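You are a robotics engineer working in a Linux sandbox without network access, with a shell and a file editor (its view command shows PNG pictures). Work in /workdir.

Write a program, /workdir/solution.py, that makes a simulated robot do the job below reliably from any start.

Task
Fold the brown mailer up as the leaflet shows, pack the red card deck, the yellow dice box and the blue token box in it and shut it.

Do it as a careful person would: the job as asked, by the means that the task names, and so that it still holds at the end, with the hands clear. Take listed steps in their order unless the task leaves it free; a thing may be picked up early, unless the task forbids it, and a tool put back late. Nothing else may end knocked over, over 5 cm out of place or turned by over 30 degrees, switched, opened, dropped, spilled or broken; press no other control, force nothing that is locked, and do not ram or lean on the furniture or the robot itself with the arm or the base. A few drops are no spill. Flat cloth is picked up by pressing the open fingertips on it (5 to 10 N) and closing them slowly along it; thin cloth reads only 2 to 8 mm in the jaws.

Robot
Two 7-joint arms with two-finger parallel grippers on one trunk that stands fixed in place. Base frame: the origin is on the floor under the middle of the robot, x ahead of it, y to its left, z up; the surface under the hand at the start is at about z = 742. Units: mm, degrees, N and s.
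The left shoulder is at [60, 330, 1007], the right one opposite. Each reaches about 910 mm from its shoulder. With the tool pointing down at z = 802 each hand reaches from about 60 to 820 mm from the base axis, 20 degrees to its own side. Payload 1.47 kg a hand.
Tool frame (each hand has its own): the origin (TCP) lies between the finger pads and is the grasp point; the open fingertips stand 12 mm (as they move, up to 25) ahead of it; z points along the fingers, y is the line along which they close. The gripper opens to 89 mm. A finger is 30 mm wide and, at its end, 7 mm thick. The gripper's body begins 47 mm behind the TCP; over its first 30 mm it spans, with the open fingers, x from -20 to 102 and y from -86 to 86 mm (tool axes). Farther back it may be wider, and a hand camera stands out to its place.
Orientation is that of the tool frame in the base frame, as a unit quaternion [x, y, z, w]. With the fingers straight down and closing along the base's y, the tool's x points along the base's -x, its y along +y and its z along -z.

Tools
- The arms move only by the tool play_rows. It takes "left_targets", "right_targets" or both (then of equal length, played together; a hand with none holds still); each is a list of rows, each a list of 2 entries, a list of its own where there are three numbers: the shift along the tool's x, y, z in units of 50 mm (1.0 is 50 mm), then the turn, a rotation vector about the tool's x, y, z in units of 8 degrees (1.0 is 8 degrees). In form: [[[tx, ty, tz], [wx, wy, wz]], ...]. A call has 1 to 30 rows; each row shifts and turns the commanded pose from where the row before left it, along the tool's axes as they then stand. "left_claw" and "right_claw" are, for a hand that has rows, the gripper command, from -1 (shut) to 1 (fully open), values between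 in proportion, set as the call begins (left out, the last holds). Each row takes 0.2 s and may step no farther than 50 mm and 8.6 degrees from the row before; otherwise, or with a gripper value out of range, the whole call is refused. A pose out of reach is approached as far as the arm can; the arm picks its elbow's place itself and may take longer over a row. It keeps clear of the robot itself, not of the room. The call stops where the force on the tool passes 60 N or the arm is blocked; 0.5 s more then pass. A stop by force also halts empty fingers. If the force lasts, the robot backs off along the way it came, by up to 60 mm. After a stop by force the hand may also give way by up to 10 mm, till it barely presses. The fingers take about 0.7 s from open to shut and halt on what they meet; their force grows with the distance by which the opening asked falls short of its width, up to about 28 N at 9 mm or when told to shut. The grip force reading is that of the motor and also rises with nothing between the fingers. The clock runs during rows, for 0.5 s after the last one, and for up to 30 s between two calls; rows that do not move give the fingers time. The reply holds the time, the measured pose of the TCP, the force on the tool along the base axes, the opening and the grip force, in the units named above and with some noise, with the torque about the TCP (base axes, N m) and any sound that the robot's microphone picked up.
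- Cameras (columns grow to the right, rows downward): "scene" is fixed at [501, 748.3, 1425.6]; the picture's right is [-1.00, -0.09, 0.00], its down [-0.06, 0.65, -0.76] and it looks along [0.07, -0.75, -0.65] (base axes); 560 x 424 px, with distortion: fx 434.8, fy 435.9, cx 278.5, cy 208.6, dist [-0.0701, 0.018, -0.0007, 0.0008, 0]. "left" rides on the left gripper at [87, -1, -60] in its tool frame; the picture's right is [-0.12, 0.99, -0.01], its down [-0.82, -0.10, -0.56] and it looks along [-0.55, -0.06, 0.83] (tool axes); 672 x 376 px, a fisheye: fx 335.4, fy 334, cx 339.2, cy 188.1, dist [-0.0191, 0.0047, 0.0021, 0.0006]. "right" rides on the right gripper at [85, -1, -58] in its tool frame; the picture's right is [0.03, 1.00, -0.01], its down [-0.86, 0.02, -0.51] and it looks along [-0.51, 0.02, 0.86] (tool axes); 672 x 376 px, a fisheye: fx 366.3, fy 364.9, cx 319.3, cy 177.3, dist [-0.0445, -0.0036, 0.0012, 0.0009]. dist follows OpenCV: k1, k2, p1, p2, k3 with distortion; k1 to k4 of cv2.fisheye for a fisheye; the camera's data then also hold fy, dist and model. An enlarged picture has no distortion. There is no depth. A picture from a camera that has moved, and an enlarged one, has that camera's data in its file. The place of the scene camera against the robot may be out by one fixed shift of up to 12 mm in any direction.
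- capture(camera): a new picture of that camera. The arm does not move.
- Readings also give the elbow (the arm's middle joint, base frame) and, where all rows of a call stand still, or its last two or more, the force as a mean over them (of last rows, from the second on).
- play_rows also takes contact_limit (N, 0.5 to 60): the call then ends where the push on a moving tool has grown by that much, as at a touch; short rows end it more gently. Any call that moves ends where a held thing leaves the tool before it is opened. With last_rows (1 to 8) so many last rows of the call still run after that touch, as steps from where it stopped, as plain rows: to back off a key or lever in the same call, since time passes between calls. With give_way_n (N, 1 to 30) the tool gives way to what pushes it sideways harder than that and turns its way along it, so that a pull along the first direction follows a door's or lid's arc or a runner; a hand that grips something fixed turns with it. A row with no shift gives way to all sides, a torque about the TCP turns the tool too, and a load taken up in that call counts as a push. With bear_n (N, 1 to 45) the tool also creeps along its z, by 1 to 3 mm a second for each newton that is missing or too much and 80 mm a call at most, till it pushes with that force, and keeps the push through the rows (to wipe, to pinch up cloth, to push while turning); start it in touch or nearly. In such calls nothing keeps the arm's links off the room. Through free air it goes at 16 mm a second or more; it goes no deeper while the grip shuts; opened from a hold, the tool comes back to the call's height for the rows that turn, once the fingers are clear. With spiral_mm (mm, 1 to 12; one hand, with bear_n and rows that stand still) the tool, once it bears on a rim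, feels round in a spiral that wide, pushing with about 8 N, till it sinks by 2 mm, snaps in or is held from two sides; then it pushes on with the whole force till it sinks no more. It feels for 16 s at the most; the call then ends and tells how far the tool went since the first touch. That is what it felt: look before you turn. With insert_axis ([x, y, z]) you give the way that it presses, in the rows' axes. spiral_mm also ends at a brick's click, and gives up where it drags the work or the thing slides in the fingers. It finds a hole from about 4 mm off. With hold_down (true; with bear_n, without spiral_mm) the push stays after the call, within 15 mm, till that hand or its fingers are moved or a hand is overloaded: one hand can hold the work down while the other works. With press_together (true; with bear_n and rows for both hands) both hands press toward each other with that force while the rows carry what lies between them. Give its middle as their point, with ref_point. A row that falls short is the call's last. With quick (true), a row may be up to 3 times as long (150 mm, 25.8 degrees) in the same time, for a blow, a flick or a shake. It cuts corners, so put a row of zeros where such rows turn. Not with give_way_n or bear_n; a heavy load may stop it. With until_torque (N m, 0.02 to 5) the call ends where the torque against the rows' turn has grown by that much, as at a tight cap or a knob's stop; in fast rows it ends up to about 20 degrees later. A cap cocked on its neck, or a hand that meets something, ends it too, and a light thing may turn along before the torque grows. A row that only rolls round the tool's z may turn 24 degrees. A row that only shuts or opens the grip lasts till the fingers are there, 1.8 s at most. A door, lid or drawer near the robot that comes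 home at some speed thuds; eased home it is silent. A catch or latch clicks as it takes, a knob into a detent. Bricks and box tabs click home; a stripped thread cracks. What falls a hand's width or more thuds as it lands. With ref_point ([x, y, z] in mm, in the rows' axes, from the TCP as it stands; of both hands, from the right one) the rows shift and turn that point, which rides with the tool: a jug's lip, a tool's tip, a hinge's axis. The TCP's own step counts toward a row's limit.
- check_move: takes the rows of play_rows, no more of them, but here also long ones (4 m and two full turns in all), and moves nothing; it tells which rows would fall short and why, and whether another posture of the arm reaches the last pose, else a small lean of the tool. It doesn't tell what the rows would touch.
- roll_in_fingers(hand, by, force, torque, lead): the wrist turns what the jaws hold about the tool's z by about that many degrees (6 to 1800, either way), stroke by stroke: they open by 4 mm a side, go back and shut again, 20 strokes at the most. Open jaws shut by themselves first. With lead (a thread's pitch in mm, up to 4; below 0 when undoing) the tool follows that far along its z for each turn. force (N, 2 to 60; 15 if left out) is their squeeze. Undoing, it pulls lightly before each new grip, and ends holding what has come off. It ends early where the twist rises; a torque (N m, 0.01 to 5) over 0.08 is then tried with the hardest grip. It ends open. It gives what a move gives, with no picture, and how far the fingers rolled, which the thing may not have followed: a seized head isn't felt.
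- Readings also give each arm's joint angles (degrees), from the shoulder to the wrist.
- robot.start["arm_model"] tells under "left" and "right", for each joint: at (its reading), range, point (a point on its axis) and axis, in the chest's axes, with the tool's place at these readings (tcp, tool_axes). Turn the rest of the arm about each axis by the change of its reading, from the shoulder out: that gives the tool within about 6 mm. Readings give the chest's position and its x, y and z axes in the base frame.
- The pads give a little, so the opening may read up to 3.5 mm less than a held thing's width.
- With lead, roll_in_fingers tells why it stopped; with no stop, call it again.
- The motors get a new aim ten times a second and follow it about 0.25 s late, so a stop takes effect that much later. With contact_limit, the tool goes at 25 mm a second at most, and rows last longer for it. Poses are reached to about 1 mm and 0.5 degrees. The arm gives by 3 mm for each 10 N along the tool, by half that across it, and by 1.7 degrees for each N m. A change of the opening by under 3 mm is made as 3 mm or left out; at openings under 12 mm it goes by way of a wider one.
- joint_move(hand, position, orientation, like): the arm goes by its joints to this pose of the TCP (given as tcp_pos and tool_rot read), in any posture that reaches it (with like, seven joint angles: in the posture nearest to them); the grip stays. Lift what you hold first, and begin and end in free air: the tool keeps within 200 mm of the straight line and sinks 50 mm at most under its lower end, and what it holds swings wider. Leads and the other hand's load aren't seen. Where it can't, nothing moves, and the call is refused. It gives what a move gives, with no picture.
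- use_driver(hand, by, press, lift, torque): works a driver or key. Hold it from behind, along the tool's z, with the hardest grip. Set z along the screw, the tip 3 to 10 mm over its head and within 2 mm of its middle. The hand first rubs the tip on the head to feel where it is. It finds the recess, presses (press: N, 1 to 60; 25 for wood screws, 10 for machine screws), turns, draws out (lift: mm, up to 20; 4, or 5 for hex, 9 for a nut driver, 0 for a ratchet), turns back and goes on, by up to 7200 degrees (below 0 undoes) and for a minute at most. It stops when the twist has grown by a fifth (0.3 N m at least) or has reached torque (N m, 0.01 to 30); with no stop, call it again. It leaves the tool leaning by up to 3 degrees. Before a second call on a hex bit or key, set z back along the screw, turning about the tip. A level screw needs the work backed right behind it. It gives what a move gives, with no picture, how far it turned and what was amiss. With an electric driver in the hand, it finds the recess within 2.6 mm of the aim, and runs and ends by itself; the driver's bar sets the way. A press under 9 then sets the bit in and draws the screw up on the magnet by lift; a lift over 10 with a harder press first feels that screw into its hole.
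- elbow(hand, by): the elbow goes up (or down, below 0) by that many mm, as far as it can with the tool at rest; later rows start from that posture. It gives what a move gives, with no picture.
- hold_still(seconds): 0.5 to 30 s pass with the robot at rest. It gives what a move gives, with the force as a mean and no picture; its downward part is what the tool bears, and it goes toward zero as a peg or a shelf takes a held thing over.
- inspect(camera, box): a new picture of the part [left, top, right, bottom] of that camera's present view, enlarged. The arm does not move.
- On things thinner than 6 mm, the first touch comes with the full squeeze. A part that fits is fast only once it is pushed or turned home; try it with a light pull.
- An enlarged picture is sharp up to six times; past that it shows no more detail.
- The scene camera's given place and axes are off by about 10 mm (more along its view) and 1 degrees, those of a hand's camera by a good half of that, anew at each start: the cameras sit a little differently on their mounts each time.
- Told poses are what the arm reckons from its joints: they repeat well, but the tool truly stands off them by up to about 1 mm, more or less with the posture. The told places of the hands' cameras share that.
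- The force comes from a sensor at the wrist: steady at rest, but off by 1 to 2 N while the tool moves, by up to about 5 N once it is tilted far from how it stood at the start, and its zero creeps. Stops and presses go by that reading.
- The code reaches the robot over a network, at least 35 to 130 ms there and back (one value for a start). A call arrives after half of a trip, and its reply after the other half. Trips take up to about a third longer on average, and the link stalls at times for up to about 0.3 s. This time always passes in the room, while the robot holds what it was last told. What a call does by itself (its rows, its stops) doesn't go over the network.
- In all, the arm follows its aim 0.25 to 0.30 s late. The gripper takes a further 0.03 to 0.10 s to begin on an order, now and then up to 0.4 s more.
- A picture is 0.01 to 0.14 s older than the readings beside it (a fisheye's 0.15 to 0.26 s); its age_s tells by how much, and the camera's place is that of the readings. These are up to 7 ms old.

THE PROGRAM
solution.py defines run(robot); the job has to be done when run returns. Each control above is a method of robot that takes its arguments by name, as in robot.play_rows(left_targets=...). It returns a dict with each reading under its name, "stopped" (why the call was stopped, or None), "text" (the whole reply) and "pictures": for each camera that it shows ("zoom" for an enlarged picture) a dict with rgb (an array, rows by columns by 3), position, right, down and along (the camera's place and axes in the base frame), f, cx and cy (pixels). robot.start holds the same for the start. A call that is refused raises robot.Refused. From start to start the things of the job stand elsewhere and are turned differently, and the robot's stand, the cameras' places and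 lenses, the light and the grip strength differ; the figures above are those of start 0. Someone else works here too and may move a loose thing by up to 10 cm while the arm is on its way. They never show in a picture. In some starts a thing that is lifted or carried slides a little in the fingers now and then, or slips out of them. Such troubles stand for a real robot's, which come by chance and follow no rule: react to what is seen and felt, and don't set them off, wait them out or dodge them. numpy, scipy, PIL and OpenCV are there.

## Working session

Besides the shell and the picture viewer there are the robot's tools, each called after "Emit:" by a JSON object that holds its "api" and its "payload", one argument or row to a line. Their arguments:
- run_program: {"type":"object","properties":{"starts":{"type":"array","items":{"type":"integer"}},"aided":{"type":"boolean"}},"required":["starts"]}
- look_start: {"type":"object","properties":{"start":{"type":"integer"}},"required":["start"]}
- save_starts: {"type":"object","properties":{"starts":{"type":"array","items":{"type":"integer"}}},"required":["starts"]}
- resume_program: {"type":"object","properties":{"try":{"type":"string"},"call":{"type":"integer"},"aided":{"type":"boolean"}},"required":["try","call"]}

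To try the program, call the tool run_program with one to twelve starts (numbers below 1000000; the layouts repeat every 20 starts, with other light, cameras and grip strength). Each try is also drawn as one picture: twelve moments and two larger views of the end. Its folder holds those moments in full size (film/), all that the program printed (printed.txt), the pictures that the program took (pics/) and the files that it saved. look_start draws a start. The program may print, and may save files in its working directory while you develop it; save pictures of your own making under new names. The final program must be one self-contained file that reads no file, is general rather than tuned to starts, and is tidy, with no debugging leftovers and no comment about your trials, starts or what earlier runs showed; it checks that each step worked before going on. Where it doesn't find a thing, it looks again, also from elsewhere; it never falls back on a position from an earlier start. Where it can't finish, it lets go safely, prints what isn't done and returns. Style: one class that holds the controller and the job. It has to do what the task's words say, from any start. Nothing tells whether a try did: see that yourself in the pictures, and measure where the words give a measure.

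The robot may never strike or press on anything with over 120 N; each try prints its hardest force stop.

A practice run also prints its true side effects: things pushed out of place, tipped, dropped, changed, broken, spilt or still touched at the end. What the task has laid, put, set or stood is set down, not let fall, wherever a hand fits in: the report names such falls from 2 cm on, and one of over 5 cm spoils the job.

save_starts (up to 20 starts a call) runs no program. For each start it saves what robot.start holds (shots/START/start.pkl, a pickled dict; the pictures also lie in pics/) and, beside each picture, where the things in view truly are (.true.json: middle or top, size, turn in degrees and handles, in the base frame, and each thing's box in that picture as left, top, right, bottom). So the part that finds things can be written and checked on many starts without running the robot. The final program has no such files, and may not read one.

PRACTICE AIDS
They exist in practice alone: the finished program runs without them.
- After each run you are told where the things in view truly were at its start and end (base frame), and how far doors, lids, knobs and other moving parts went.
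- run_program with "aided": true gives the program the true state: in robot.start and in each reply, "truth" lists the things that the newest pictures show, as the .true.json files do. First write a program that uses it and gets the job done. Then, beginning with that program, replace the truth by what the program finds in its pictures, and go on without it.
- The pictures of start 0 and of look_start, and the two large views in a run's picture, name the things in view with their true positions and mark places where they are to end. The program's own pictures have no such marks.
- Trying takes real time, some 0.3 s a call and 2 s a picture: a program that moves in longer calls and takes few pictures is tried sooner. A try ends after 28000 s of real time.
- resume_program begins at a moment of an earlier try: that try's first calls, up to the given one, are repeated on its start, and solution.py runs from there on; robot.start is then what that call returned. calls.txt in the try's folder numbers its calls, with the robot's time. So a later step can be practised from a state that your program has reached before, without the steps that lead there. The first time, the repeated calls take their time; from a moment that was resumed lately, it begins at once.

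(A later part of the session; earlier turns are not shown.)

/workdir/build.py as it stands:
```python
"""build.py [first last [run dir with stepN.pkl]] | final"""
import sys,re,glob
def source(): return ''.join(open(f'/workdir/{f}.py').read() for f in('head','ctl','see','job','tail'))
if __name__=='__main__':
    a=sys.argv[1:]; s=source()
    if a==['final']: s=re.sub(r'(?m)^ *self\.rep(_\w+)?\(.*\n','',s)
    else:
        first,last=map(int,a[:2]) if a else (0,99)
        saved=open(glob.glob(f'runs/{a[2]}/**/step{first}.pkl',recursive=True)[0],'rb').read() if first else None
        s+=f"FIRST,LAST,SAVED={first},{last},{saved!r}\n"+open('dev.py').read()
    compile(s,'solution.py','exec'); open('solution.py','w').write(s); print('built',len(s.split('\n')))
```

```bash
cd /workdir && ls && wc -l head.py ctl.py see.py job.py tail.py dev.py mock.py build.py && cat head.py ctl.py
```

```text
build.py
cam.py
ctl.py
dev.py
ed.py
edges.pkl
head.py
job.py
kin.py
mech.py
mock.py
mont.py
old
pics
runs
see.py
shots
solution.py
start0
sw.py
t1.py
t2.py
t3.py
t4.py
tail.py
tr.py
v
  150 head.py
  170 ctl.py
  250 see.py
  668 job.py
   39 tail.py
   52 dev.py
  111 mock.py
   11 build.py
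 1451 total
"""Folds the brown mailer as its leaflet shows, packs the three boxes in it and shuts it.

The mailer's frame has its origin on the table under the middle of the base panel, X toward the lid, Y to
the left. A hinged model of the blank, fitted to its outline in the pictures, tells where that frame is and
how far each crease stands folded.
"""
import re

import cv2
import numpy as np
from scipy.spatial.transform import Rotation as Rot

LEFT, RIGHT = 1, -1
NAME = {LEFT: 'left', RIGHT: 'right'}
END = {-1: 'front', 1: 'back'}
X, Y, Z = np.eye(3)
TIP = np.array([0.0, 0.0, 25.0])  # the shut fingertips in the tool frame
POSTURE = [-91, 50, 116, 133, -44, 76, 2]  # joints of either arm, elbow out, from which postures are sought
SHOULDER = np.array([60.0, 330.0, 1007.0])  # the left one
STRIDE = 56.0  # the opening with which the fingers straddle lid and tuck flap
PLACE = {'x': 15, 'y': 15, 'turn': 8}  # what a look leaves free, and how far it may be out
MAILER = 'brown mailer'
# The things to pack, from the bottom of the stack up, with their rough sizes.
ITEMS = {'red card deck': (91, 58, 16), 'yellow dice box': (84, 36, 16), 'blue token box': (73, 50, 16)}
# Colours as (least hue, most hue, least strength, most strength) of the log colour ratios against grey.
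COLOURS = {MAILER: (32, 74, 0.14, 0.6), 'red card deck': (-15, 27, 0.4, 3),
           'blue token box': (-155, -105, 0.3, 3), 'yellow dice box': (68, 95, 0.6, 3)}


def V(*a):
    return np.array(a, float)


def sin(deg):
    return np.sin(np.radians(deg))


def cos(deg):
    return np.cos(np.radians(deg))


def tan(deg):
    return np.tan(np.radians(deg))


def unit(v):
    return np.asarray(v, float) / np.maximum(np.linalg.norm(v, axis=-1, keepdims=True), 1e-9)


def turn(axis, deg):
    return cv2.Rodrigues(unit(axis) * np.radians(deg))[0]


def aim(z, x):
    """Tool axes with the fingers along z and the camera as near to x as that allows."""
    z = unit(z)
    x = unit(x - z * (x @ z))
    return np.column_stack([x, np.cross(z, x), z])


def lean(side, camera, out=0.0, near=0.0):
    """Fingers down, then the wrist leant out to the hand's side and toward the robot."""
    return turn(Y, -near) @ turn(X, -side * out) @ aim(-Z, camera)


def span(a, b, step):
    """Even steps from a to b, both included."""
    return np.linspace(a, b, int(np.ceil(np.linalg.norm(np.subtract(b, a)) / step)) + 1)


def setback(opening):
    """How far the fingertips stand behind their shut place at this opening."""
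    return 55.0 - np.sqrt(55.0 ** 2 - (opening / 2 - 9.0) ** 2)


def stand_off(normal, R):
    """How far the middle of the shut fingertips stays from the mid-plane of a card that they touch."""
    x, y, z = np.abs(normal @ R)
    return 1.5 + 9.5 * x + 5.5 * (np.hypot(x, z) - z) + 7 * y


def oblong(x0, x1, y0, y1):
    return V((x0, y0, 0), (x1, y0, 0), (x1, y1, 0), (x0, y1, 0))


def table_grid(height, pixel):
    """Points of a level plane in the base frame, as far as the work can lie."""
    return np.stack(np.meshgrid(np.arange(150, 1150, pixel), np.arange(-750, 750, pixel), [height], indexing='ij'), -1)[:, :, 0]


def gripper_balls(opening):
    """Balls (x, y, z, radius) that fill the gripper and its camera, in the tool frame."""
    g, tip = opening / 2, TIP[2] - setback(opening)
    rods = [((0, -25, -67, 20), (0, 25, -67, 20)), ((0, -15, -110, 36), (0, 15, -110, 36)),
            ((0, 0, -135, 42), (0, 0, -265, 42)), ((87, 0, -62, 17), (35, 0, -110, 9))]
    for s in (1, -1):
        rods += [((x, s * (g + 3.5), tip - 3.5, 3.5), (x, s * (g + 6), tip - 38, 5)) for x in (-11, -4, 4, 11)]
        for x in (-7, 7):
            root, knuckle = (x, s * (g + 10), tip - 42, 8), (x, s * (g + 34), tip - 61, 9)
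            rods += [(root, knuckle), (knuckle, (x, s * 42, -85, 12)), (root, (x, s * 20, -75, 8))]
    return np.vstack([span(a, b, 1.2 * a[3]) for a, b in rods])


def blank(L, W, H):
    """The panels of the flat blank: name -> (parent, point on the crease, way out from it, outline)."""
    panels = {}

    def add(name, parent, point, out, outline):
        """The outline is given as (distance out from the crease, place along it); half of it if mirrored."""
        if min(along for _, along in outline) > 0 and not name.endswith(('ear', 'wing')):
            outline = outline + [(d, -along) for d, along in reversed(outline)]
        across = np.abs(np.cross(Z, out))
        panels[name] = parent, point, out, np.array([point + d * out + along * across for d, along in outline])

    wall, lid, ear, wing = L / 2 - 3.3, L / 2 - 11.5, 0.455 * W, H - 9.7
    add('base', None, V(-W / 2, 0, 1.5), X, [(0, L / 2), (W, L / 2)])
    add('front wall', 'base', V(-W / 2, 0, 1.5), -X, [(0, wall), (H - 0.8, wall)])
    add('back wall', 'base', V(W / 2, 0, 1.5), X, [(0, wall), (H, wall)])
    add('lid', 'back wall', V(W / 2 + H, 0, 1.5), X, [(0, lid), (W - 4.5, lid)])
    add('tuck flap', 'lid', V(1.5 * W + H - 4.5, 0, 1.5), X,
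        [(0, lid - 4.8)] + [(H - 28 + 22 * sin(a), lid - 26.8 + 22 * cos(a)) for a in (0, 30, 60, 90)])
    for s, side in NAME.items():
        add(f'{side} outer wall', 'base', V(0, s * L / 2, 1.5), s * Y, [(0, W / 2 + 1.3), (H, W / 2 + 1.3)])
        add(f'{side} wall top', f'{side} outer wall', V(0, s * (L / 2 + H), 1.5), s * Y, [(0, W / 2 - 4), (6.7, W / 2 - 4)])
        add(f'{side} inner wall', f'{side} wall top', V(0, s * (L / 2 + H + 6.7), 1.5), s * Y,
            [(0, W / 2 - 4), (H - 2.7, W / 2 - 6.5)])
        add(f'{side} lid wing', 'lid', V(W / 2 + H, s * lid, 1.5), s * Y,
            [(f * wing, 3 + 0.42 * W * f ** 2.15) for f in (0, 0.3, 0.55, 0.8, 1)] + [(wing, 0.8 * W - 10), (0, W - 10.7)])
        for e, end in END.items():
            add(f'{side} {end} ear', f'{end} wall', V(e * W / 2, s * wall, 1.5), s * Y,
                [(0, e * 1.5), (ear, e * 1.5), (ear, e * (H - 19)), (ear / 2, e * (H - 3.7)), (0, e * (H - 3))])
    return panels


def folded(state):
    """The corners and the inner normal of each panel, with the creases as the state has them."""
    moves, out = {None: (np.eye(3), np.zeros(3))}, {}
    for name, (parent, point, way, outline) in blank(state['L'], state['W'], state['H']).items():
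        R, t = moves[parent]
        Q = R @ turn((way[1], -way[0], 0), state.get(name, 0.0))
        moves[name] = Q, R @ point + t - Q @ point
        out[name] = outline @ Q.T + moves[name][1], Q[:, 2]
    return out


def sample(image, uv):
    uv = np.asarray(uv, np.float32)
    return cv2.remap(image, uv.reshape(-1, uv.shape[-2], 2), None, cv2.INTER_LINEAR).reshape(uv.shape[:-1] + image.shape[2:])


class Job:
    """The controller of both arms, the sight of the work, and the steps of the job."""

    def __init__(self, robot):
        self.robot = robot
        self.now = robot.start
        self.arms = robot.start['arm_model']
        self.state = {'x': 0.0, 'y': 0.0, 'turn': 0.0, 'table': 742.0, 'L': 200.0, 'W': 116.0, 'H': 70.0}
        self.grey, self.aimed, self.packed = {}, {}, []
        self.edge = self.home = None
        self.holder = None  # the hand that holds the front wall
        self.carrying = False
        self.clicks = 0
        self.sync(LEFT, RIGHT)

    L = property(lambda self: self.state['L'])
    W = property(lambda self: self.state['W'])
    H = property(lambda self: self.state['H'])
    table = property(lambda self: self.state['table'])
    origin = property(lambda self: V(self.state['x'], self.state['y'], self.table))
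    axes = property(lambda self: turn(Z, self.state['turn']))

    # ---- controller: poses are (place of the shut fingertips, tool axes) in the mailer's frame

    def call(self, control, **arguments):
        self.now = getattr(self.robot, control)(**arguments)
        self.clicks += self.now['text'].count('click')

    def read(self, hand, what):
        return np.array(self.now[f'{NAME[hand]}_{what}'], float)

    def sync(self, *hands):
        for hand in hands:
            self.aimed[hand] = self.read(hand, 'tcp_pos'), Rot.from_quat(self.read(hand, 'tool_rot')).as_matrix()

    def local(self, p, R):
        return self.axes.T @ (p - self.origin), self.axes.T @ R

    def pose(self, hand):
        p, R = self.aimed[hand]
        return self.local(p + R @ TIP, R)

    def tip(self, hand):
        R = Rot.from_quat(self.read(hand, 'tool_rot')).as_matrix()
        return self.local(self.read(hand, 'tcp_pos') + R @ TIP, R)[0]

    def force(self, hand):
        mean = f'{NAME[hand]}_mean force' in self.now
        return self.axes.T @ self.read(hand, 'mean force' if mean else 'contact_force')

    def go(self, paths, claws=None, step=40.0, still=0, **options):
        """Play the hands through their waypoints together. True if they got to the end."""
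        paths = {h: [p] if isinstance(p, tuple) else list(p) for h, p in paths.items()}
        last = {h: self.pose(h) for h in paths}
        dense = {h: [] for h in paths}
        for i in range(max(map(len, paths.values()))):
            goal = {h: path[min(i, len(path) - 1)] for h, path in paths.items()}
            spin = {h: Rot.from_matrix(last[h][1].T @ goal[h][1]).as_rotvec() for h in paths}
            n = int(np.ceil(max(max(np.linalg.norm(goal[h][0] - last[h][0]) / step,
                                    np.degrees(np.linalg.norm(spin[h])) / 8.3, 0.1) for h in paths)))
            for h in paths:
                for f in np.arange(1, n + 1) / n:
                    R = last[h][1] @ Rot.from_rotvec(spin[h] * f).as_matrix()
                    p = last[h][0] + (goal[h][0] - last[h][0]) * f - R @ TIP
                    dense[h].append((self.origin + self.axes @ p, self.axes @ R))
            last = goal
        dense = {h: poses + poses[-1:] * still for h, poses in dense.items()}
        first = 0
        while first < max(map(len, dense.values())):
            call = dict(options)
            for h, poses in dense.items():
                rows = []
                for q, Q in poses[first:first + 30]:
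                    p, R = self.aimed[h]
                    rows.append([(R.T @ (q - p) / 50).tolist(),
                                 (Rot.from_matrix(R.T @ Q).as_rotvec(degrees=True) / 8).tolist()])
                    self.aimed[h] = q, Q
                call[f'{NAME[h]}_targets'] = rows
                if claws and h in claws:
                    call[f'{NAME[h]}_claw'] = float(np.clip(claws[h] / 44.5 - 1, -1, 1))
            self.call('play_rows', **call)
            if self.now['stopped'] or 'out of reach' in self.now['text']:
                self.sync(*paths)
                let_go = re.search(r'row (\d+).*left the tool', self.now['stopped'] or '')
                if self.carrying or not let_go:
                    return False
                first += int(let_go[1]) - 1
                return self.go({h: [self.local(p + R @ TIP, R) for p, R in poses[first:]]
                                for h, poses in dense.items()}, **options)
            first += 30
        return True

    def move(self, paths, claws=None, **options):
        """A move through free air, which has to get there."""
        if not self.go(paths, claws, still=1, **options):
            raise RuntimeError(f"a move fell short ({self.now['stopped'] or 'out of reach'})")
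        self.sync(*paths)

    def shifted(self, hand, by):
        p, R = self.pose(hand)
        return p + by, R

    def grip(self, hand, opening):
        self.go({hand: self.pose(hand)}, {hand: opening})

    def wait(self, seconds):
        self.call('hold_still', seconds=seconds)

    def bear(self, hand, newtons, way=-Z):
        """Press and stay so while the other hand works."""
        down = self.pose(hand)[1].T @ unit(way)
        self.go({hand: self.pose(hand)}, still=5, bear_n=newtons, hold_down=True, insert_axis=down.tolist())
        self.sync(hand)

    def skeleton(self, hand, joints):
        """The TCP, the tool's axes and each joint's point and axis at these joint angles (base frame)."""
        arm = self.arms[NAME[hand]]
        R, t, points, axes = np.eye(3), V(*self.now['chest position']), [], []
        for point, axis, angle in zip(arm['point'], arm['axis'], joints - V(*arm['at'])):
            points.append(R @ point + t)
            axes.append(R @ unit(axis))
            R = R @ turn(axis, angle)
            t = points[-1] - R @ point
        return R @ arm['tcp'] + t, R @ np.transpose(arm['tool_axes']), np.array(points), np.array(axes)

    def posture(self, hand, tcp, R, swivel):
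        """Joint angles for a pose (base frame) with the elbow swung outward by so many degrees."""
        joints = V(*POSTURE)
        first, start = self.skeleton(hand, joints)[:2]
        spin = Rot.from_matrix(R @ start.T).as_rotvec()
        for f in np.minimum(np.arange(1, 26) / 15, 1):
            p, Q, points, axes = self.skeleton(hand, joints)
            reach, elbow = unit(points[4] - points[1]), points[3] - points[1]
            out = hand * unit(np.cross(Z, reach))
            swing = cos(swivel) * out - sin(swivel) * hand * np.cross(reach, out)
            miss = np.r_[(first + f * (tcp - first) - p) / 300,
                         Rot.from_matrix(Rot.from_rotvec(f * spin).as_matrix() @ start @ Q.T).as_rotvec(),
                         -f * (elbow @ swing) / 400]
            J = np.vstack([np.cross(axes, p - points).T / 300, axes.T,
                           np.cross(axes, points[3] - points) @ swing * (np.arange(7) < 3) / 400])
            joints += np.degrees(J.T @ np.linalg.solve(J @ J.T + 3e-3 * np.eye(7), miss))
        return joints

    def travel(self, hand, p, R, swivel=30):
        """Go by the joints through free air, into a posture from which the wrist turns freely."""
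        tcp, R = self.origin + self.axes @ (p - R @ TIP), self.axes @ R
        like = self.posture(hand, tcp, R, swivel)
        if np.abs(like - self.read(hand, 'joint angles')).max() > 2:
            self.call('joint_move', hand=NAME[hand], position=tcp.tolist(), like=like.tolist(),
                      orientation=Rot.from_matrix(R).as_quat().tolist())
            self.sync(hand)

    def rest(self, *hands):
        for hand in sorted(hands, key=lambda h: -h * self.origin[1]):
            p, R = self.rest_pose(hand)
            if np.linalg.norm(self.tip(hand) - p) > 25 or np.abs(self.pose(hand)[1] - R).max() > 0.1:
                self.travel(hand, p, R)

    def elbow(self, hand, height):
        """Swing the elbow to this height over the shoulder."""
        by = self.now['chest position'][2] + height - self.read(hand, 'elbow')[2]
        if abs(by) > 15:
            self.call('elbow', hand=NAME[hand], by=float(by))
            self.sync(hand)

    def rest_pose(self, hand):
        """Where the hand waits, with its camera overlooking the work."""
        p = V(np.clip(self.origin[0] - 90, 410, 520), np.clip(self.origin[1] + hand * 210, -350, 350), self.table + 320)
        return self.local(p, aim(-Z, -X - hand * 0.25 * Y))
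```

```bash
cd /workdir && cat -n job.py | sed -n 1,420p
```

```text
     1	    # ---- getting ready
     2	
     3	    def survey(self):
     4	        """Measure the table, the blank and the cameras' mounting errors."""
     5	        views = [self.view(camera, self.robot.start['pictures']) for camera in ('scene', 'left', 'right')]
     6	        self.scene = views[0]
     7	        if not self.find_blank(views):
     8	            self.state.update(x=500.0, y=0.0, turn=0.0)
     9	        self.go({hand: self.pose(hand) for hand in NAME}, dict.fromkeys(NAME, 0))
    10	        sizes = {**PLACE, 'L': 20, 'W': 12, 'H': 8}
    11	        mounts = {(camera, n): slack for camera in ('scene', 'left', 'right')
    12	                  for n, slack in {0: 7, 1: 7, 2: 7, 3: 0.8, 4: 0.8, 5: 0.8, 'halo': 1}.items()}
    13	        for _ in range(4):
    14	            self.state.update(dict.fromkeys(mounts, 0.0))
    15	            self.rest(LEFT, RIGHT)
    16	            views = self.pictures(LEFT, RIGHT)
    17	            middle = np.clip(self.origin[1], -140, 140)
    18	            for hand in NAME:
    19	                for p, R in ((V(560, middle + hand * 110, 270), lean(hand, -hand * Y, out=30)),
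    20	                             (V(620, middle + hand * 90, 280), lean(hand, X, near=20))):
    21	                    self.travel(hand, *self.local(p + self.table * Z, R))
    22	                    self.wait(0.5)
    23	                    views.append(self.capture(NAME[hand]))
    24	                self.rest(hand)
    25	            if not self.find_blank(views):
    26	                continue
    27	            self.fit(views, {**sizes, **mounts, 'table': 10}, (16, 16, 12, 8, 5))
    28	            hand = LEFT if self.origin[1] > 0 else RIGHT
    29	            R = self.axes.T @ aim(-Z, -X - hand * 0.5 * Y)
    30	            self.travel(hand, 110 * Z, R)
    31	            self.move({hand: (25 * Z, R)})
    32	            if self.go({hand: (-15 * Z, R)}, step=2, contact_limit=3):
    33	                continue
    34	            self.state['table'] += self.tip(hand)[2] - 2.35
    35	            self.move({hand: (110 * Z, R)})
    36	            views += self.pictures(hand)
    37	            self.rest(hand)
    38	            self.fit(views, {**sizes, **mounts}, (12, 8, 5, 3, 3))
    39	            shares = [self.fit(part, {'x': 0.01}, (3,)) for part in (views[:3], views[3:-2], views[-2:])]
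    40	            self.rep_look(views, min(shares))
    41	            if min(shares) > 0.8:
    42	                self.home = self.origin
    43	                self.find_edge(views)
    44	                return
    45	        raise RuntimeError('the flat mailer was not found')
    46	
    47	    def edge_place(self):
    48	        """The place (x, y, turn) at which the front wall juts over the table's edge."""
    49	        x, a = self.edge
    50	        y = np.clip(self.home[1], -170, 140)
    51	        return V(x - tan(a) * y + (self.W / 2 + self.H - 50) / cos(a), y, a)
    52	
    53	    def sweep_place(self):
    54	        """The place at which the left hand reaches the far end of the lid."""
    55	        x, y, a = self.edge_place()
    56	        x = max(x - 25, 450)
    57	        return V(x, y, max(a, np.interp(x, [470, 520], [5, 15])))
    58	
    59	    def side_place(self, hand):
    60	        """The place that gives this hand room to work on its side."""
    61	        x, a = self.edge
    62	        y = -hand * np.clip(70 - hand * self.home[1], -30, 200)
    63	        return V(max(490, x - tan(a) * y + abs(tan(a)) * self.L / 2 + self.W / 2 + 20), y, 0)
    64	
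    65	    def sides(self):
    66	        return (RIGHT, LEFT) if self.home[1] > -100 else (LEFT, RIGHT)
    67	
    68	    def place(self):
    69	        return V(*[self.state[name] for name in PLACE])
    70	
    71	    def room_needed(self):
    72	        """What the steps still to come sweep of the table, as (outlines in the mailer's frame, from, to)."""
    73	        L, W, H = self.L, self.W, self.H
    74	        if self.angle('left inner wall') > 45 and self.angle('right inner wall') > 45:
    75	            return [([oblong(-W, W / 2 + 70, -L / 2 - 100, L / 2 + 100)], self.place(), self.place())]
    76	        first, second = self.sides()
    77	        reach = L / 2 + 2 * H + 10
    78	        room = [([oblong(-W / 2, W / 2, -reach, reach)], self.sweep_place(), self.side_place(first))]
    79	        for hand in NAME:
    80	            work = [oblong(-W / 2, W / 2, 0, hand * reach), oblong(-25, 15, 0, hand * (reach + 45)),
    81	                    oblong(-W / 2 - 80, W / 2 + 80, -hand * L / 2, hand * (L / 2 + 100))]
    82	            room.append((work, self.side_place(first), self.side_place(hand)))
    83	        if self.angle('back wall') < 45:
    84	            flat = [panel[3] for panel in blank(L, W, H).values()]
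    85	            sweeper = oblong(1.5 * W + H, 1.5 * W + H + 65, 0, L / 2 + 45)
    86	            room += [(flat, self.place(), self.edge_place()), (flat, self.edge_place(), self.sweep_place()),
    87	                     ([sweeper], self.sweep_place(), self.sweep_place())]
    88	        return room
    89	
    90	    def better_spot(self, name):
    91	        """Where to slide a thing that is in the way, hemmed in or out of reach; None if it lies well."""
    92	        grid = table_grid(self.table, 5.0)
    93	
    94	        def distances(outlines):
    95	            image = np.ones(grid.shape[:2], np.uint8)
    96	            for outline in outlines:
    97	                cv2.fillPoly(image, [np.round((outline - grid[0, 0])[:, 1::-1] / 5).astype(np.int32)], 0)
    98	            image = 5 * cv2.distanceTransform(image, cv2.DIST_L2, 5).clip(0, 100)
    99	            return lambda points: sample(image, (points - grid[0, 0])[..., 1::-1] / 5)
   100	
   101	        def reach(points):
   102	            return np.hypot(points[..., 0] - SHOULDER[0], points[..., 1] - np.sign(here[1] - self.origin[1]) * SHOULDER[1])
   103	
   104	        rim = self.rims(name)[0] @ self.corners(self.state, name)[1]
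   105	        here, across = rim.mean(0), turn(Z, self.state[name, 'turn']) @ Y
   106	        others = {n: self.corners(self.state, n)[1] for n in ITEMS if n != name and n not in self.packed}
   107	        from_room = distances([outline @ turn(Z, a).T + V(x, y, 0) for outlines, start, end in self.room_needed()
   108	                               for x, y, a in np.linspace(start, end, 12) for outline in outlines])
   109	        from_later = distances([others[n] for n in list(ITEMS)[list(ITEMS).index(name) + 1:]])
   110	        fingers = here + np.outer((1, -1), across) * (self.state[name, 'W'] / 2 + 14)
   111	        if from_room(rim).min() > 8 and 300 < reach(here) < 690 and from_later(fingers).min() > 18:
   112	            return None
   113	        from_things = distances([*others.values()] + [c @ self.axes.T + self.origin for c, _ in folded(self.state).values()])
   114	        way = np.min([from_things(here + f * (grid - here)) for f in np.linspace(0.1, 1, 10)], 0)
   115	        from_edge = grid[..., 0] + tan(self.edge[1]) * grid[..., 1] - self.edge[0]
   116	        faults = (75 - from_room(grid), 125 - distances(others.values())(grid), reach(grid) - 660, 340 - reach(grid),
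   117	                  3 * (65 - from_edge), min(from_things(here[None])[0], 60) - way,
   118	                  0.3 * (np.linalg.norm(grid - self.home, axis=2) - 410))
   119	        cost = np.linalg.norm(grid - here, axis=2) + 20 * np.clip(faults, 0, None).sum(0)
   120	        spot = grid[np.unravel_index(cost.argmin(), cost.shape)]
   121	        return spot if np.linalg.norm(spot - here) > 12 else None
   122	
   123	    def find_items(self):
   124	        """Look for the things that are not packed yet, if need be from more places."""
   125	        views = self.look()[:2] + [self.capture('scene')]
   126	        missing = [name for name in ITEMS if name not in self.packed and not self.find_item(views, name)]
   127	        for hand in NAME:
   128	            if missing:
   129	                self.travel(hand, *self.local(V(600, hand * 330, self.table + 330), lean(hand, -hand * Y, out=20)))
   130	                self.wait(0.5)
   131	                views = [self.capture(NAME[hand])]
   132	                self.rest(hand)
   133	                missing = [name for name in missing if not self.find_item(views, name)]
   134	        self.rep_items()
   135	        if missing:
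   136	            raise RuntimeError(f'the {missing[0]} was not found')
   137	
   138	    def item(self, name):
   139	        """The middle of a thing's underside and its long axis, in the mailer's frame."""
   140	        p = V(self.state[name, 'x'], self.state[name, 'y'], self.table + self.state[name, 'floor'])
   141	        p, R = self.local(p, turn(Z, self.state[name, 'turn']))
   142	        return p, R[:, 0]
   143	
   144	    def still_there(self, hand, name):
   145	        """Measure a thing again from close above. False if it has been moved."""
   146	        before = self.item(name)[0]
   147	        self.wait(0.5)
   148	        free = {(name, n): slack for n, slack in {**PLACE, 'L': 3, 'W': 2}.items()}
   149	        share = self.fit([self.capture(NAME[hand])], free, (20, 14, 8, 5, 3), name)
   150	        self.rep_items(name, share)
   151	        return share > 0.5 and np.linalg.norm(self.item(name)[0] - before) < 15
   152	
   153	    def slide(self, name, spot):
   154	        """Draw a thing over the table under the fingertips."""
   155	        p = self.item(name)[0]
   156	        hand = LEFT if self.state[name, 'y'] > self.origin[1] else RIGHT
   157	        away = (self.origin + self.axes @ p - SHOULDER * V(1, hand, 1)) * V(1, 1, 0)
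   158	        tilt = np.interp(np.linalg.norm(away), [640, 880], [0, 45])
   159	        R = self.axes.T @ turn(np.cross(away, Z), tilt) @ aim(-Z, hand * np.cross(away, Z))
   160	        top = (self.state[name, 'H'] + stand_off(Z, R)) * Z
   161	        self.travel(hand, p + 300 * Z - 100 * sin(tilt) * self.axes.T @ unit(away), R)
   162	        self.move({hand: (p + 100 * Z, R)}, {hand: 0})
   163	        if self.still_there(hand, name):
   164	            self.move({hand: (self.item(name)[0] + top + 3 * Z, R)})
   165	            self.bear(hand, 7)
   166	            self.rep('on item', hand)
   167	            self.go({hand: (self.local(spot, R)[0] + self.pose(hand)[0][2] * Z, R)}, step=12, still=2,
   168	                    bear_n=7, insert_axis=(R.T @ -Z).tolist())
   169	            self.rep('slid', hand)
   170	            self.sync(hand)
   171	        self.move({hand: [self.shifted(hand, 30 * Z), self.shifted(hand, 280 * Z - 30 * X)]})
   172	        self.rest(hand)
   173	
   174	    def make_room(self):
   175	        """Find the things to pack, and slide those aside that lie badly."""
   176	        for _ in range(7):
   177	            self.find_items()
   178	            spots = {name: self.better_spot(name) for name in ITEMS if name not in self.packed}
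   179	            spots = {name: spot for name, spot in spots.items() if spot is not None}
   180	            if not spots:
   181	                return
   182	            name = max(spots, key=lambda n: np.linalg.norm(self.item(n)[0]))
   183	            self.rep(f'slide {name} to {spots[name]}')
   184	            self.slide(name, spots[name])
   185	
   186	    # ---- holding the mailer
   187	
   188	    def pin(self, hand, x, y, R, newtons=22):
   189	        """Hold the card down under the shut fingertips."""
   190	        p = V(x, y, 1.5 + stand_off(Z, R))
   191	        self.move({hand: [(p + z * Z, R) for z in (self.H + 20, 20, 10, 3)]}, {hand: 0})
   192	        self.bear(hand, newtons)
   193	
   194	    def hold_front(self, hand):
   195	        """Pinch the front wall from above, near this hand's end."""
   196	        for _ in range(3):
   197	            if self.holder == hand and 0.5 < self.read(hand, 'opening') < 8:
   198	                return
   199	            if self.holder:
   200	                self.let_go()
   201	                self.rest(LEFT, RIGHT)
   202	                self.look()
   203	            R = lean(hand, -hand * Y, out=30)
   204	            p = V(-self.W / 2 - self.H * cos(self.angle('front wall')) / 2, hand * (self.L / 2 - 55), self.H - 22)
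   205	            winged = self.angle(f'{NAME[hand]} lid wing') > 45
   206	            self.travel(hand, p - 90 * R[:, 2] - 25 * X, R)
   207	            self.move({hand: [(p - 50 * R[:, 2], R), (p - 30 * R[:, 2], R)]}, {hand: 24 if winged else 40})
   208	            if self.go({hand: (p, R)}, step=8, contact_limit=8):
   209	                self.go({hand: (V(-self.W / 2, *p[1:]), R)}, {hand: 0}, still=3)
   210	            self.holder = hand
   211	            self.rep('pinched', hand)
   212	        raise RuntimeError('the front wall could not be taken hold of')
   213	
   214	    def let_go(self, opening=20):
   215	        hand, self.holder = self.holder, None
   216	        self.grip(hand, opening)
   217	        p, R = self.shifted(hand, -42 * self.pose(hand)[1][:, 2])
   218	        self.move({hand: [(p, R), (p + V(-30, hand * 20, 30), R)]})
   219	
   220	    def bring(self, hand, place):
   221	        """Take the mailer by its front wall to a place, and keep hold of it."""
   222	        for _ in range(3):
   223	            self.hold_front(hand)
   224	            if np.abs((self.place() - place) / (15, 15, 4)).max() > 1:
   225	                pose = self.pose(hand)
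   226	                self.state.update(zip(PLACE, place))
   227	                self.move({hand: pose, -hand: self.rest_pose(-hand)}, step=15)
   228	            self.rest(-hand)
   229	            self.look()
   230	            if np.abs(self.tip(hand)[:2] - (-self.W / 2, hand * (self.L / 2 - 55))).max() < 14:
   231	                return
   232	            self.grip(hand, 20)
   233	        raise RuntimeError('the mailer does not follow the hand')
   234	
   235	    # ---- the front and back walls
   236	
   237	    def drag(self):
   238	        """Slide the flat blank till its front wall juts over the table's edge."""
   239	        for _ in range(5):
   240	            x, y, a = goal = self.edge_place()
   241	            off = turn(Z, -a) @ (self.place() - goal)
   242	            if np.abs(off / (7, 30, 3)).max() < 1:
   243	                return
   244	            hand = RIGHT if off[2] > 0 else LEFT
   245	            R = aim(-Z, -hand * Y)
   246	            p = V(0, hand * (self.L / 2 + self.H / 2), 3 - setback(80))
   247	            self.travel(hand, p + 120 * Z, R)
   248	            self.look()
   249	            self.move({hand: [(p + 60 * Z, R), (p + 4 * Z, R)]}, {hand: 80})
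   250	            self.bear(hand, 14)
   251	            pose = self.pose(hand)
   252	            self.state.update(x=x, y=y, turn=a)
   253	            self.go({hand: pose}, step=10, bear_n=14, still=3)
   254	            self.sync(hand)
   255	            self.rep('dragged', hand)
   256	            self.move({hand: self.shifted(hand, 40 * Z)})
   257	            self.move({hand: self.shifted(hand, 60 * Z)}, {hand: 0})
   258	            self.rest(LEFT, RIGHT)
   259	            self.look()
   260	        raise RuntimeError('the blank could not be slid to the edge of the table')
   261	
   262	    def overfold(self, hand, arc, start, newtons):
   263	        """Push a long wall over, press it down as far as it goes, and let the crease set."""
   264	        self.go({hand: [arc(hand, a) for a in span(start, 150, 7)]})
   265	        self.rep('150', hand, -hand)
   266	        self.bear(hand, newtons, arc(hand, 160)[0] - arc(hand, 155)[0])
   267	        self.wait(5)
   268	        self.rep('far', hand, -hand)
   269	
   270	    def front_arc(self, hand, a):
   271	        """The fingers pushing the front wall, which stands at this angle."""
   272	        R = lean(hand, -hand * Y, out=20, near=25)
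   273	        up = np.interp(a, [60, 70], [16, 0])
   274	        along, normal = V(-cos(a), 0, sin(a)), V(-sin(a), 0, -cos(a))
   275	        p = V(-self.W / 2, hand * 30, 1.5) + (self.H - 16 + up) * along
   276	        if up:
   277	            return p + 1.5 * normal + R @ V(0, hand * 7, up), R
   278	        return p + stand_off(normal, R) * normal, R
   279	
   280	    def front_wall(self, newtons):
   281	        start = max(self.angle('front wall') - 25, 0)
   282	        if not start:
   283	            self.drag()
   284	        x, R = self.H - self.W / 2 + 18, lean(RIGHT, X, out=15)
   285	        self.travel(RIGHT, V(x, -45, 130), R)
   286	        self.pin(RIGHT, x, -45, R, 28)
   287	        p, R = self.front_arc(LEFT, start)
   288	        self.travel(LEFT, p + V(-14, 20, 110), R, 60)
   289	        self.move({LEFT: [(p + V(-14, 0, 70), R), (p + V(-14, 0, -6), R)]}, {LEFT: 0})
   290	        self.go({LEFT: [(p - 6 * Z, R)] + [self.front_arc(LEFT, a) for a in span(start, 80, 6)]})
   291	        self.rep('80', LEFT, RIGHT)
   292	        self.overfold(LEFT, self.front_arc, 87, newtons)
   293	        self.go({LEFT: [self.front_arc(LEFT, a) for a in span(151, 75, 10)]})
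   294	        self.state.update({'front wall': 93, 'left front ear': -44, 'right front ear': -44})
   295	        self.move({LEFT: self.shifted(LEFT, V(-20, 10, 100)), RIGHT: self.shifted(RIGHT, 130 * Z)})
   296	        self.rest(LEFT, RIGHT)
   297	        self.look('front wall', 'left front ear', 'right front ear')
   298	
   299	    def lid_arc(self, hand, a):
   300	        """The fingers under the tuck flap, lifting it with the lid and the back wall to this angle."""
   301	        r = self.H + self.W + 32
   302	        off = 8 + 24 * max(cos(a), 0) + 6 * max(-cos(a), 0)
   303	        p = V(self.W / 2 + r * cos(a) + off * sin(a), hand * (self.L / 2 - 38), max(17, 1.5 + r * sin(a) - off * cos(a)))
   304	        swing, out = np.interp(a, [20, 125], [10, -20]), np.interp(a, [20, 125], [60, 50])
   305	        return p, turn(Z, hand * swing) @ lean(hand, -hand * Y, out=out)
   306	
   307	    def back_arc(self, hand, a):
   308	        """The fingers pushing the back wall, which stands at this angle."""
   309	        R = lean(hand, -hand * Y, out=25, near=-8)
   310	        along, normal = V(cos(a), 0, sin(a)), V(sin(a), 0, -cos(a))
   311	        return V(self.W / 2, hand * 20, 1.5) + (self.H - 16) * along + stand_off(normal, R) * normal, R
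   312	
   313	    def start_back_wall(self):
   314	        """Lift the blank to get a finger under the lid, and break the back wall's crease with the base held."""
   315	        self.bring(RIGHT, self.sweep_place())
   316	        p, R = held = self.pose(RIGHT)
   317	        q, Q = self.lid_arc(LEFT, 0)
   318	        roll = turn(X, 15)
   319	        self.travel(LEFT, q + V(-20, 45, 140), Q, 45)
   320	        self.move({RIGHT: (roll @ p + 55 * Z, roll @ R), LEFT: [(q + V(0, 50, 100), Q), (q + 45 * Y, Q)]}, {LEFT: 0}, step=25)
   321	        self.rep('tilted', RIGHT)
   322	        self.move({LEFT: (q, Q)}, step=20)
   323	        self.go({RIGHT: held}, step=10)
   324	        self.let_go(60)
   325	        self.pin(RIGHT, -5, -30, lean(RIGHT, Y, out=20))
   326	        self.rep('pinned', RIGHT)
   327	        self.go({LEFT: [self.lid_arc(LEFT, a) for a in span(10, 66, 6)]}, still=10)
   328	        self.rep('66', LEFT)
   329	        self.go({LEFT: [self.lid_arc(LEFT, a) for a in span(60, 32, 8)]})
   330	        self.state['back wall'] = 36
   331	        self.move({RIGHT: self.shifted(RIGHT, (self.H + 20) * Z)})
   332	        self.look('back wall')
   333	
   334	    def back_wall(self, newtons):
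   335	        if self.angle('back wall') < 40:
   336	            self.start_back_wall()
   337	        else:
   338	            p, R = self.lid_arc(LEFT, 30)
   339	            self.travel(LEFT, p + V(0, 70, 60), R, 45)
   340	            self.move({LEFT: [(p + 60 * Y, R), (p, R)]}, {LEFT: 0})
   341	        y, R = -(self.L / 2 + 2 * self.H - 25), lean(RIGHT, X, out=15)
   342	        self.travel(RIGHT, V(15, y, 110), R)
   343	        self.pin(RIGHT, 15, y, R)
   344	        self.go({LEFT: [self.lid_arc(LEFT, a) for a in span(35, 128, 7)]}, still=2)
   345	        self.rep('128', LEFT)
   346	        self.go({LEFT: self.back_arc(LEFT, 112)}, step=20)
   347	        self.overfold(LEFT, self.back_arc, 118, newtons)
   348	        self.go({LEFT: [self.back_arc(LEFT, a) for a in span(151, 112, 8)]})
   349	        self.go({LEFT: [self.lid_arc(LEFT, a) for a in span(115, 75, 8)]}, step=25)
   350	        self.state.update({'back wall': 86, 'left back ear': -35, 'right back ear': -35})
   351	        self.move({LEFT: self.shifted(LEFT, V(0, 110, 50)), RIGHT: self.shifted(RIGHT, V(-20, -20, 130))})
   352	        self.rest(LEFT, RIGHT)
   353	        self.look('back wall', 'lid', 'left back ear', 'right back ear')
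   354	
   355	    def long_walls(self):
   356	        for name, fold, upright in (('front wall', self.front_wall, 85), ('back wall', self.back_wall, 79)):
   357	            for newtons in (32, 42, 45):
   358	                if self.angle(name) < upright:
   359	                    self.make_room()
   360	                    fold(newtons)
   361	            if self.angle(name) < upright - 10:
   362	                raise RuntimeError(f'the {name} does not stand')
   363	
   364	    # ---- the ears and the side walls
   365	
   366	    def ear_arc(self, hand, end, a):
   367	        """The fingers pushing an ear, which stands at this angle."""
   368	        out = np.interp(a, [50, 120], [35, 20])
   369	        R = lean(hand, -X - hand * 0.6 * Y, out=out, near=np.interp(a, [30, 90], [0, 12]) if end > 0 else 0)
   370	        length = 0.45 * self.W
   371	        along = hand * cos(a) * Y - end * sin(a) * X
   372	        hinge = V(end * self.W / 2, hand * (self.L / 2 - 3.3), 15)
   373	        if a < 0:  # bent backwards, it is drawn round by its free edge
   374	            return hinge + length * along + V(end * 15.5, hand * (a / 5 - 16), 0), R
   375	        normal = end * cos(a) * X + hand * sin(a) * Y
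   376	        clear = 1.5 + 14 * abs(normal @ R[:, 0]) + 7 * abs(normal @ R[:, 1])
   377	        return hinge + (length - 16) * along + clear * normal, R
   378	
   379	    def ear(self, hand, end):
   380	        """Fold an ear in. True if it was felt to push back."""
   381	        p, R = self.ear_arc(hand, end, -60)
   382	        p += end * 6 * X
   383	        self.move({hand: [(p + V(0, hand * 110, 70), R), (p + hand * 70 * Y, R), (p, R)]}, {hand: 0})
   384	        self.go({hand: [self.ear_arc(hand, end, a) for a in [*span(-60, 30, 10), *span(38, 155, 8)]]})
   385	        self.wait(5)
   386	        pressed = self.force(hand)
   387	        self.rep('far', hand)
   388	        p, R = self.ear_arc(hand, end, 70)
   389	        self.state[f'{NAME[hand]} {END[end]} ear'] = 88
   390	        self.go({hand: [self.ear_arc(hand, end, a) for a in span(155, 70, 15)]}, still=3)
   391	        self.rep(f'free {pressed - self.force(hand)}', hand)
   392	        felt = np.linalg.norm(pressed - self.force(hand))
   393	        self.move({hand: (p + V(0, hand * 70, 60), R)})
   394	        return felt > 0.8
   395	
   396	    def ears(self, hand):
   397	        self.bring(-hand, self.side_place(self.sides()[0]) * V(1, 0, 1) + self.side_place(hand) * Y)
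   398	        p, R = self.ear_arc(hand, 1, -60)
   399	        self.travel(hand, V(0, p[1] + hand * 120, 110), R)
   400	        for end in (1, -1):
   401	            if not (self.ear(hand, end) or self.ear(hand, end)):
   402	                raise RuntimeError(f'the {NAME[hand]} {END[end]} ear does not fold in')
   403	        self.rest(hand)
   404	
   405	    def side_arc(self, hand, a):
   406	        """The fingers under the side wall's free edge, with the wall at this angle."""
   407	        roll = np.interp(a, [35, 75], [30, 0])
   408	        R = lean(hand, -cos(roll) * X - hand * sin(roll) * Y, out=np.interp(a, [35, 85], [42, 0]))
   409	        up = np.interp(a, [30, 45], [20, 0])
   410	        r = 2 * self.H - 14 + up
   411	        p = V(-5, hand * (self.L / 2 + r * cos(a) + 1.5 * sin(a)), 1.5 + r * sin(a) - 1.5 * cos(a))
   412	        return p + up * R[:, 2] + hand * (7 * cos(roll) + 12 * sin(roll)) * np.cross(X, R[:, 2]), R
   413	
   414	    def raise_side(self, hand):
   415	        """Lift the mailer to get a finger under the side wall, and break its crease."""
   416	        p, R = self.side_arc(hand, 14)
   417	        held = self.pose(-hand)
   418	        self.travel(hand, p + V(0, hand * 20, 110), R)
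   419	        self.move({hand: [(p + V(0, hand * 30, 60), R), (p + hand * 30 * Y, R)], -hand: self.shifted(-hand, 55 * Z)},
   420	                  {hand: 0}, step=25)
```

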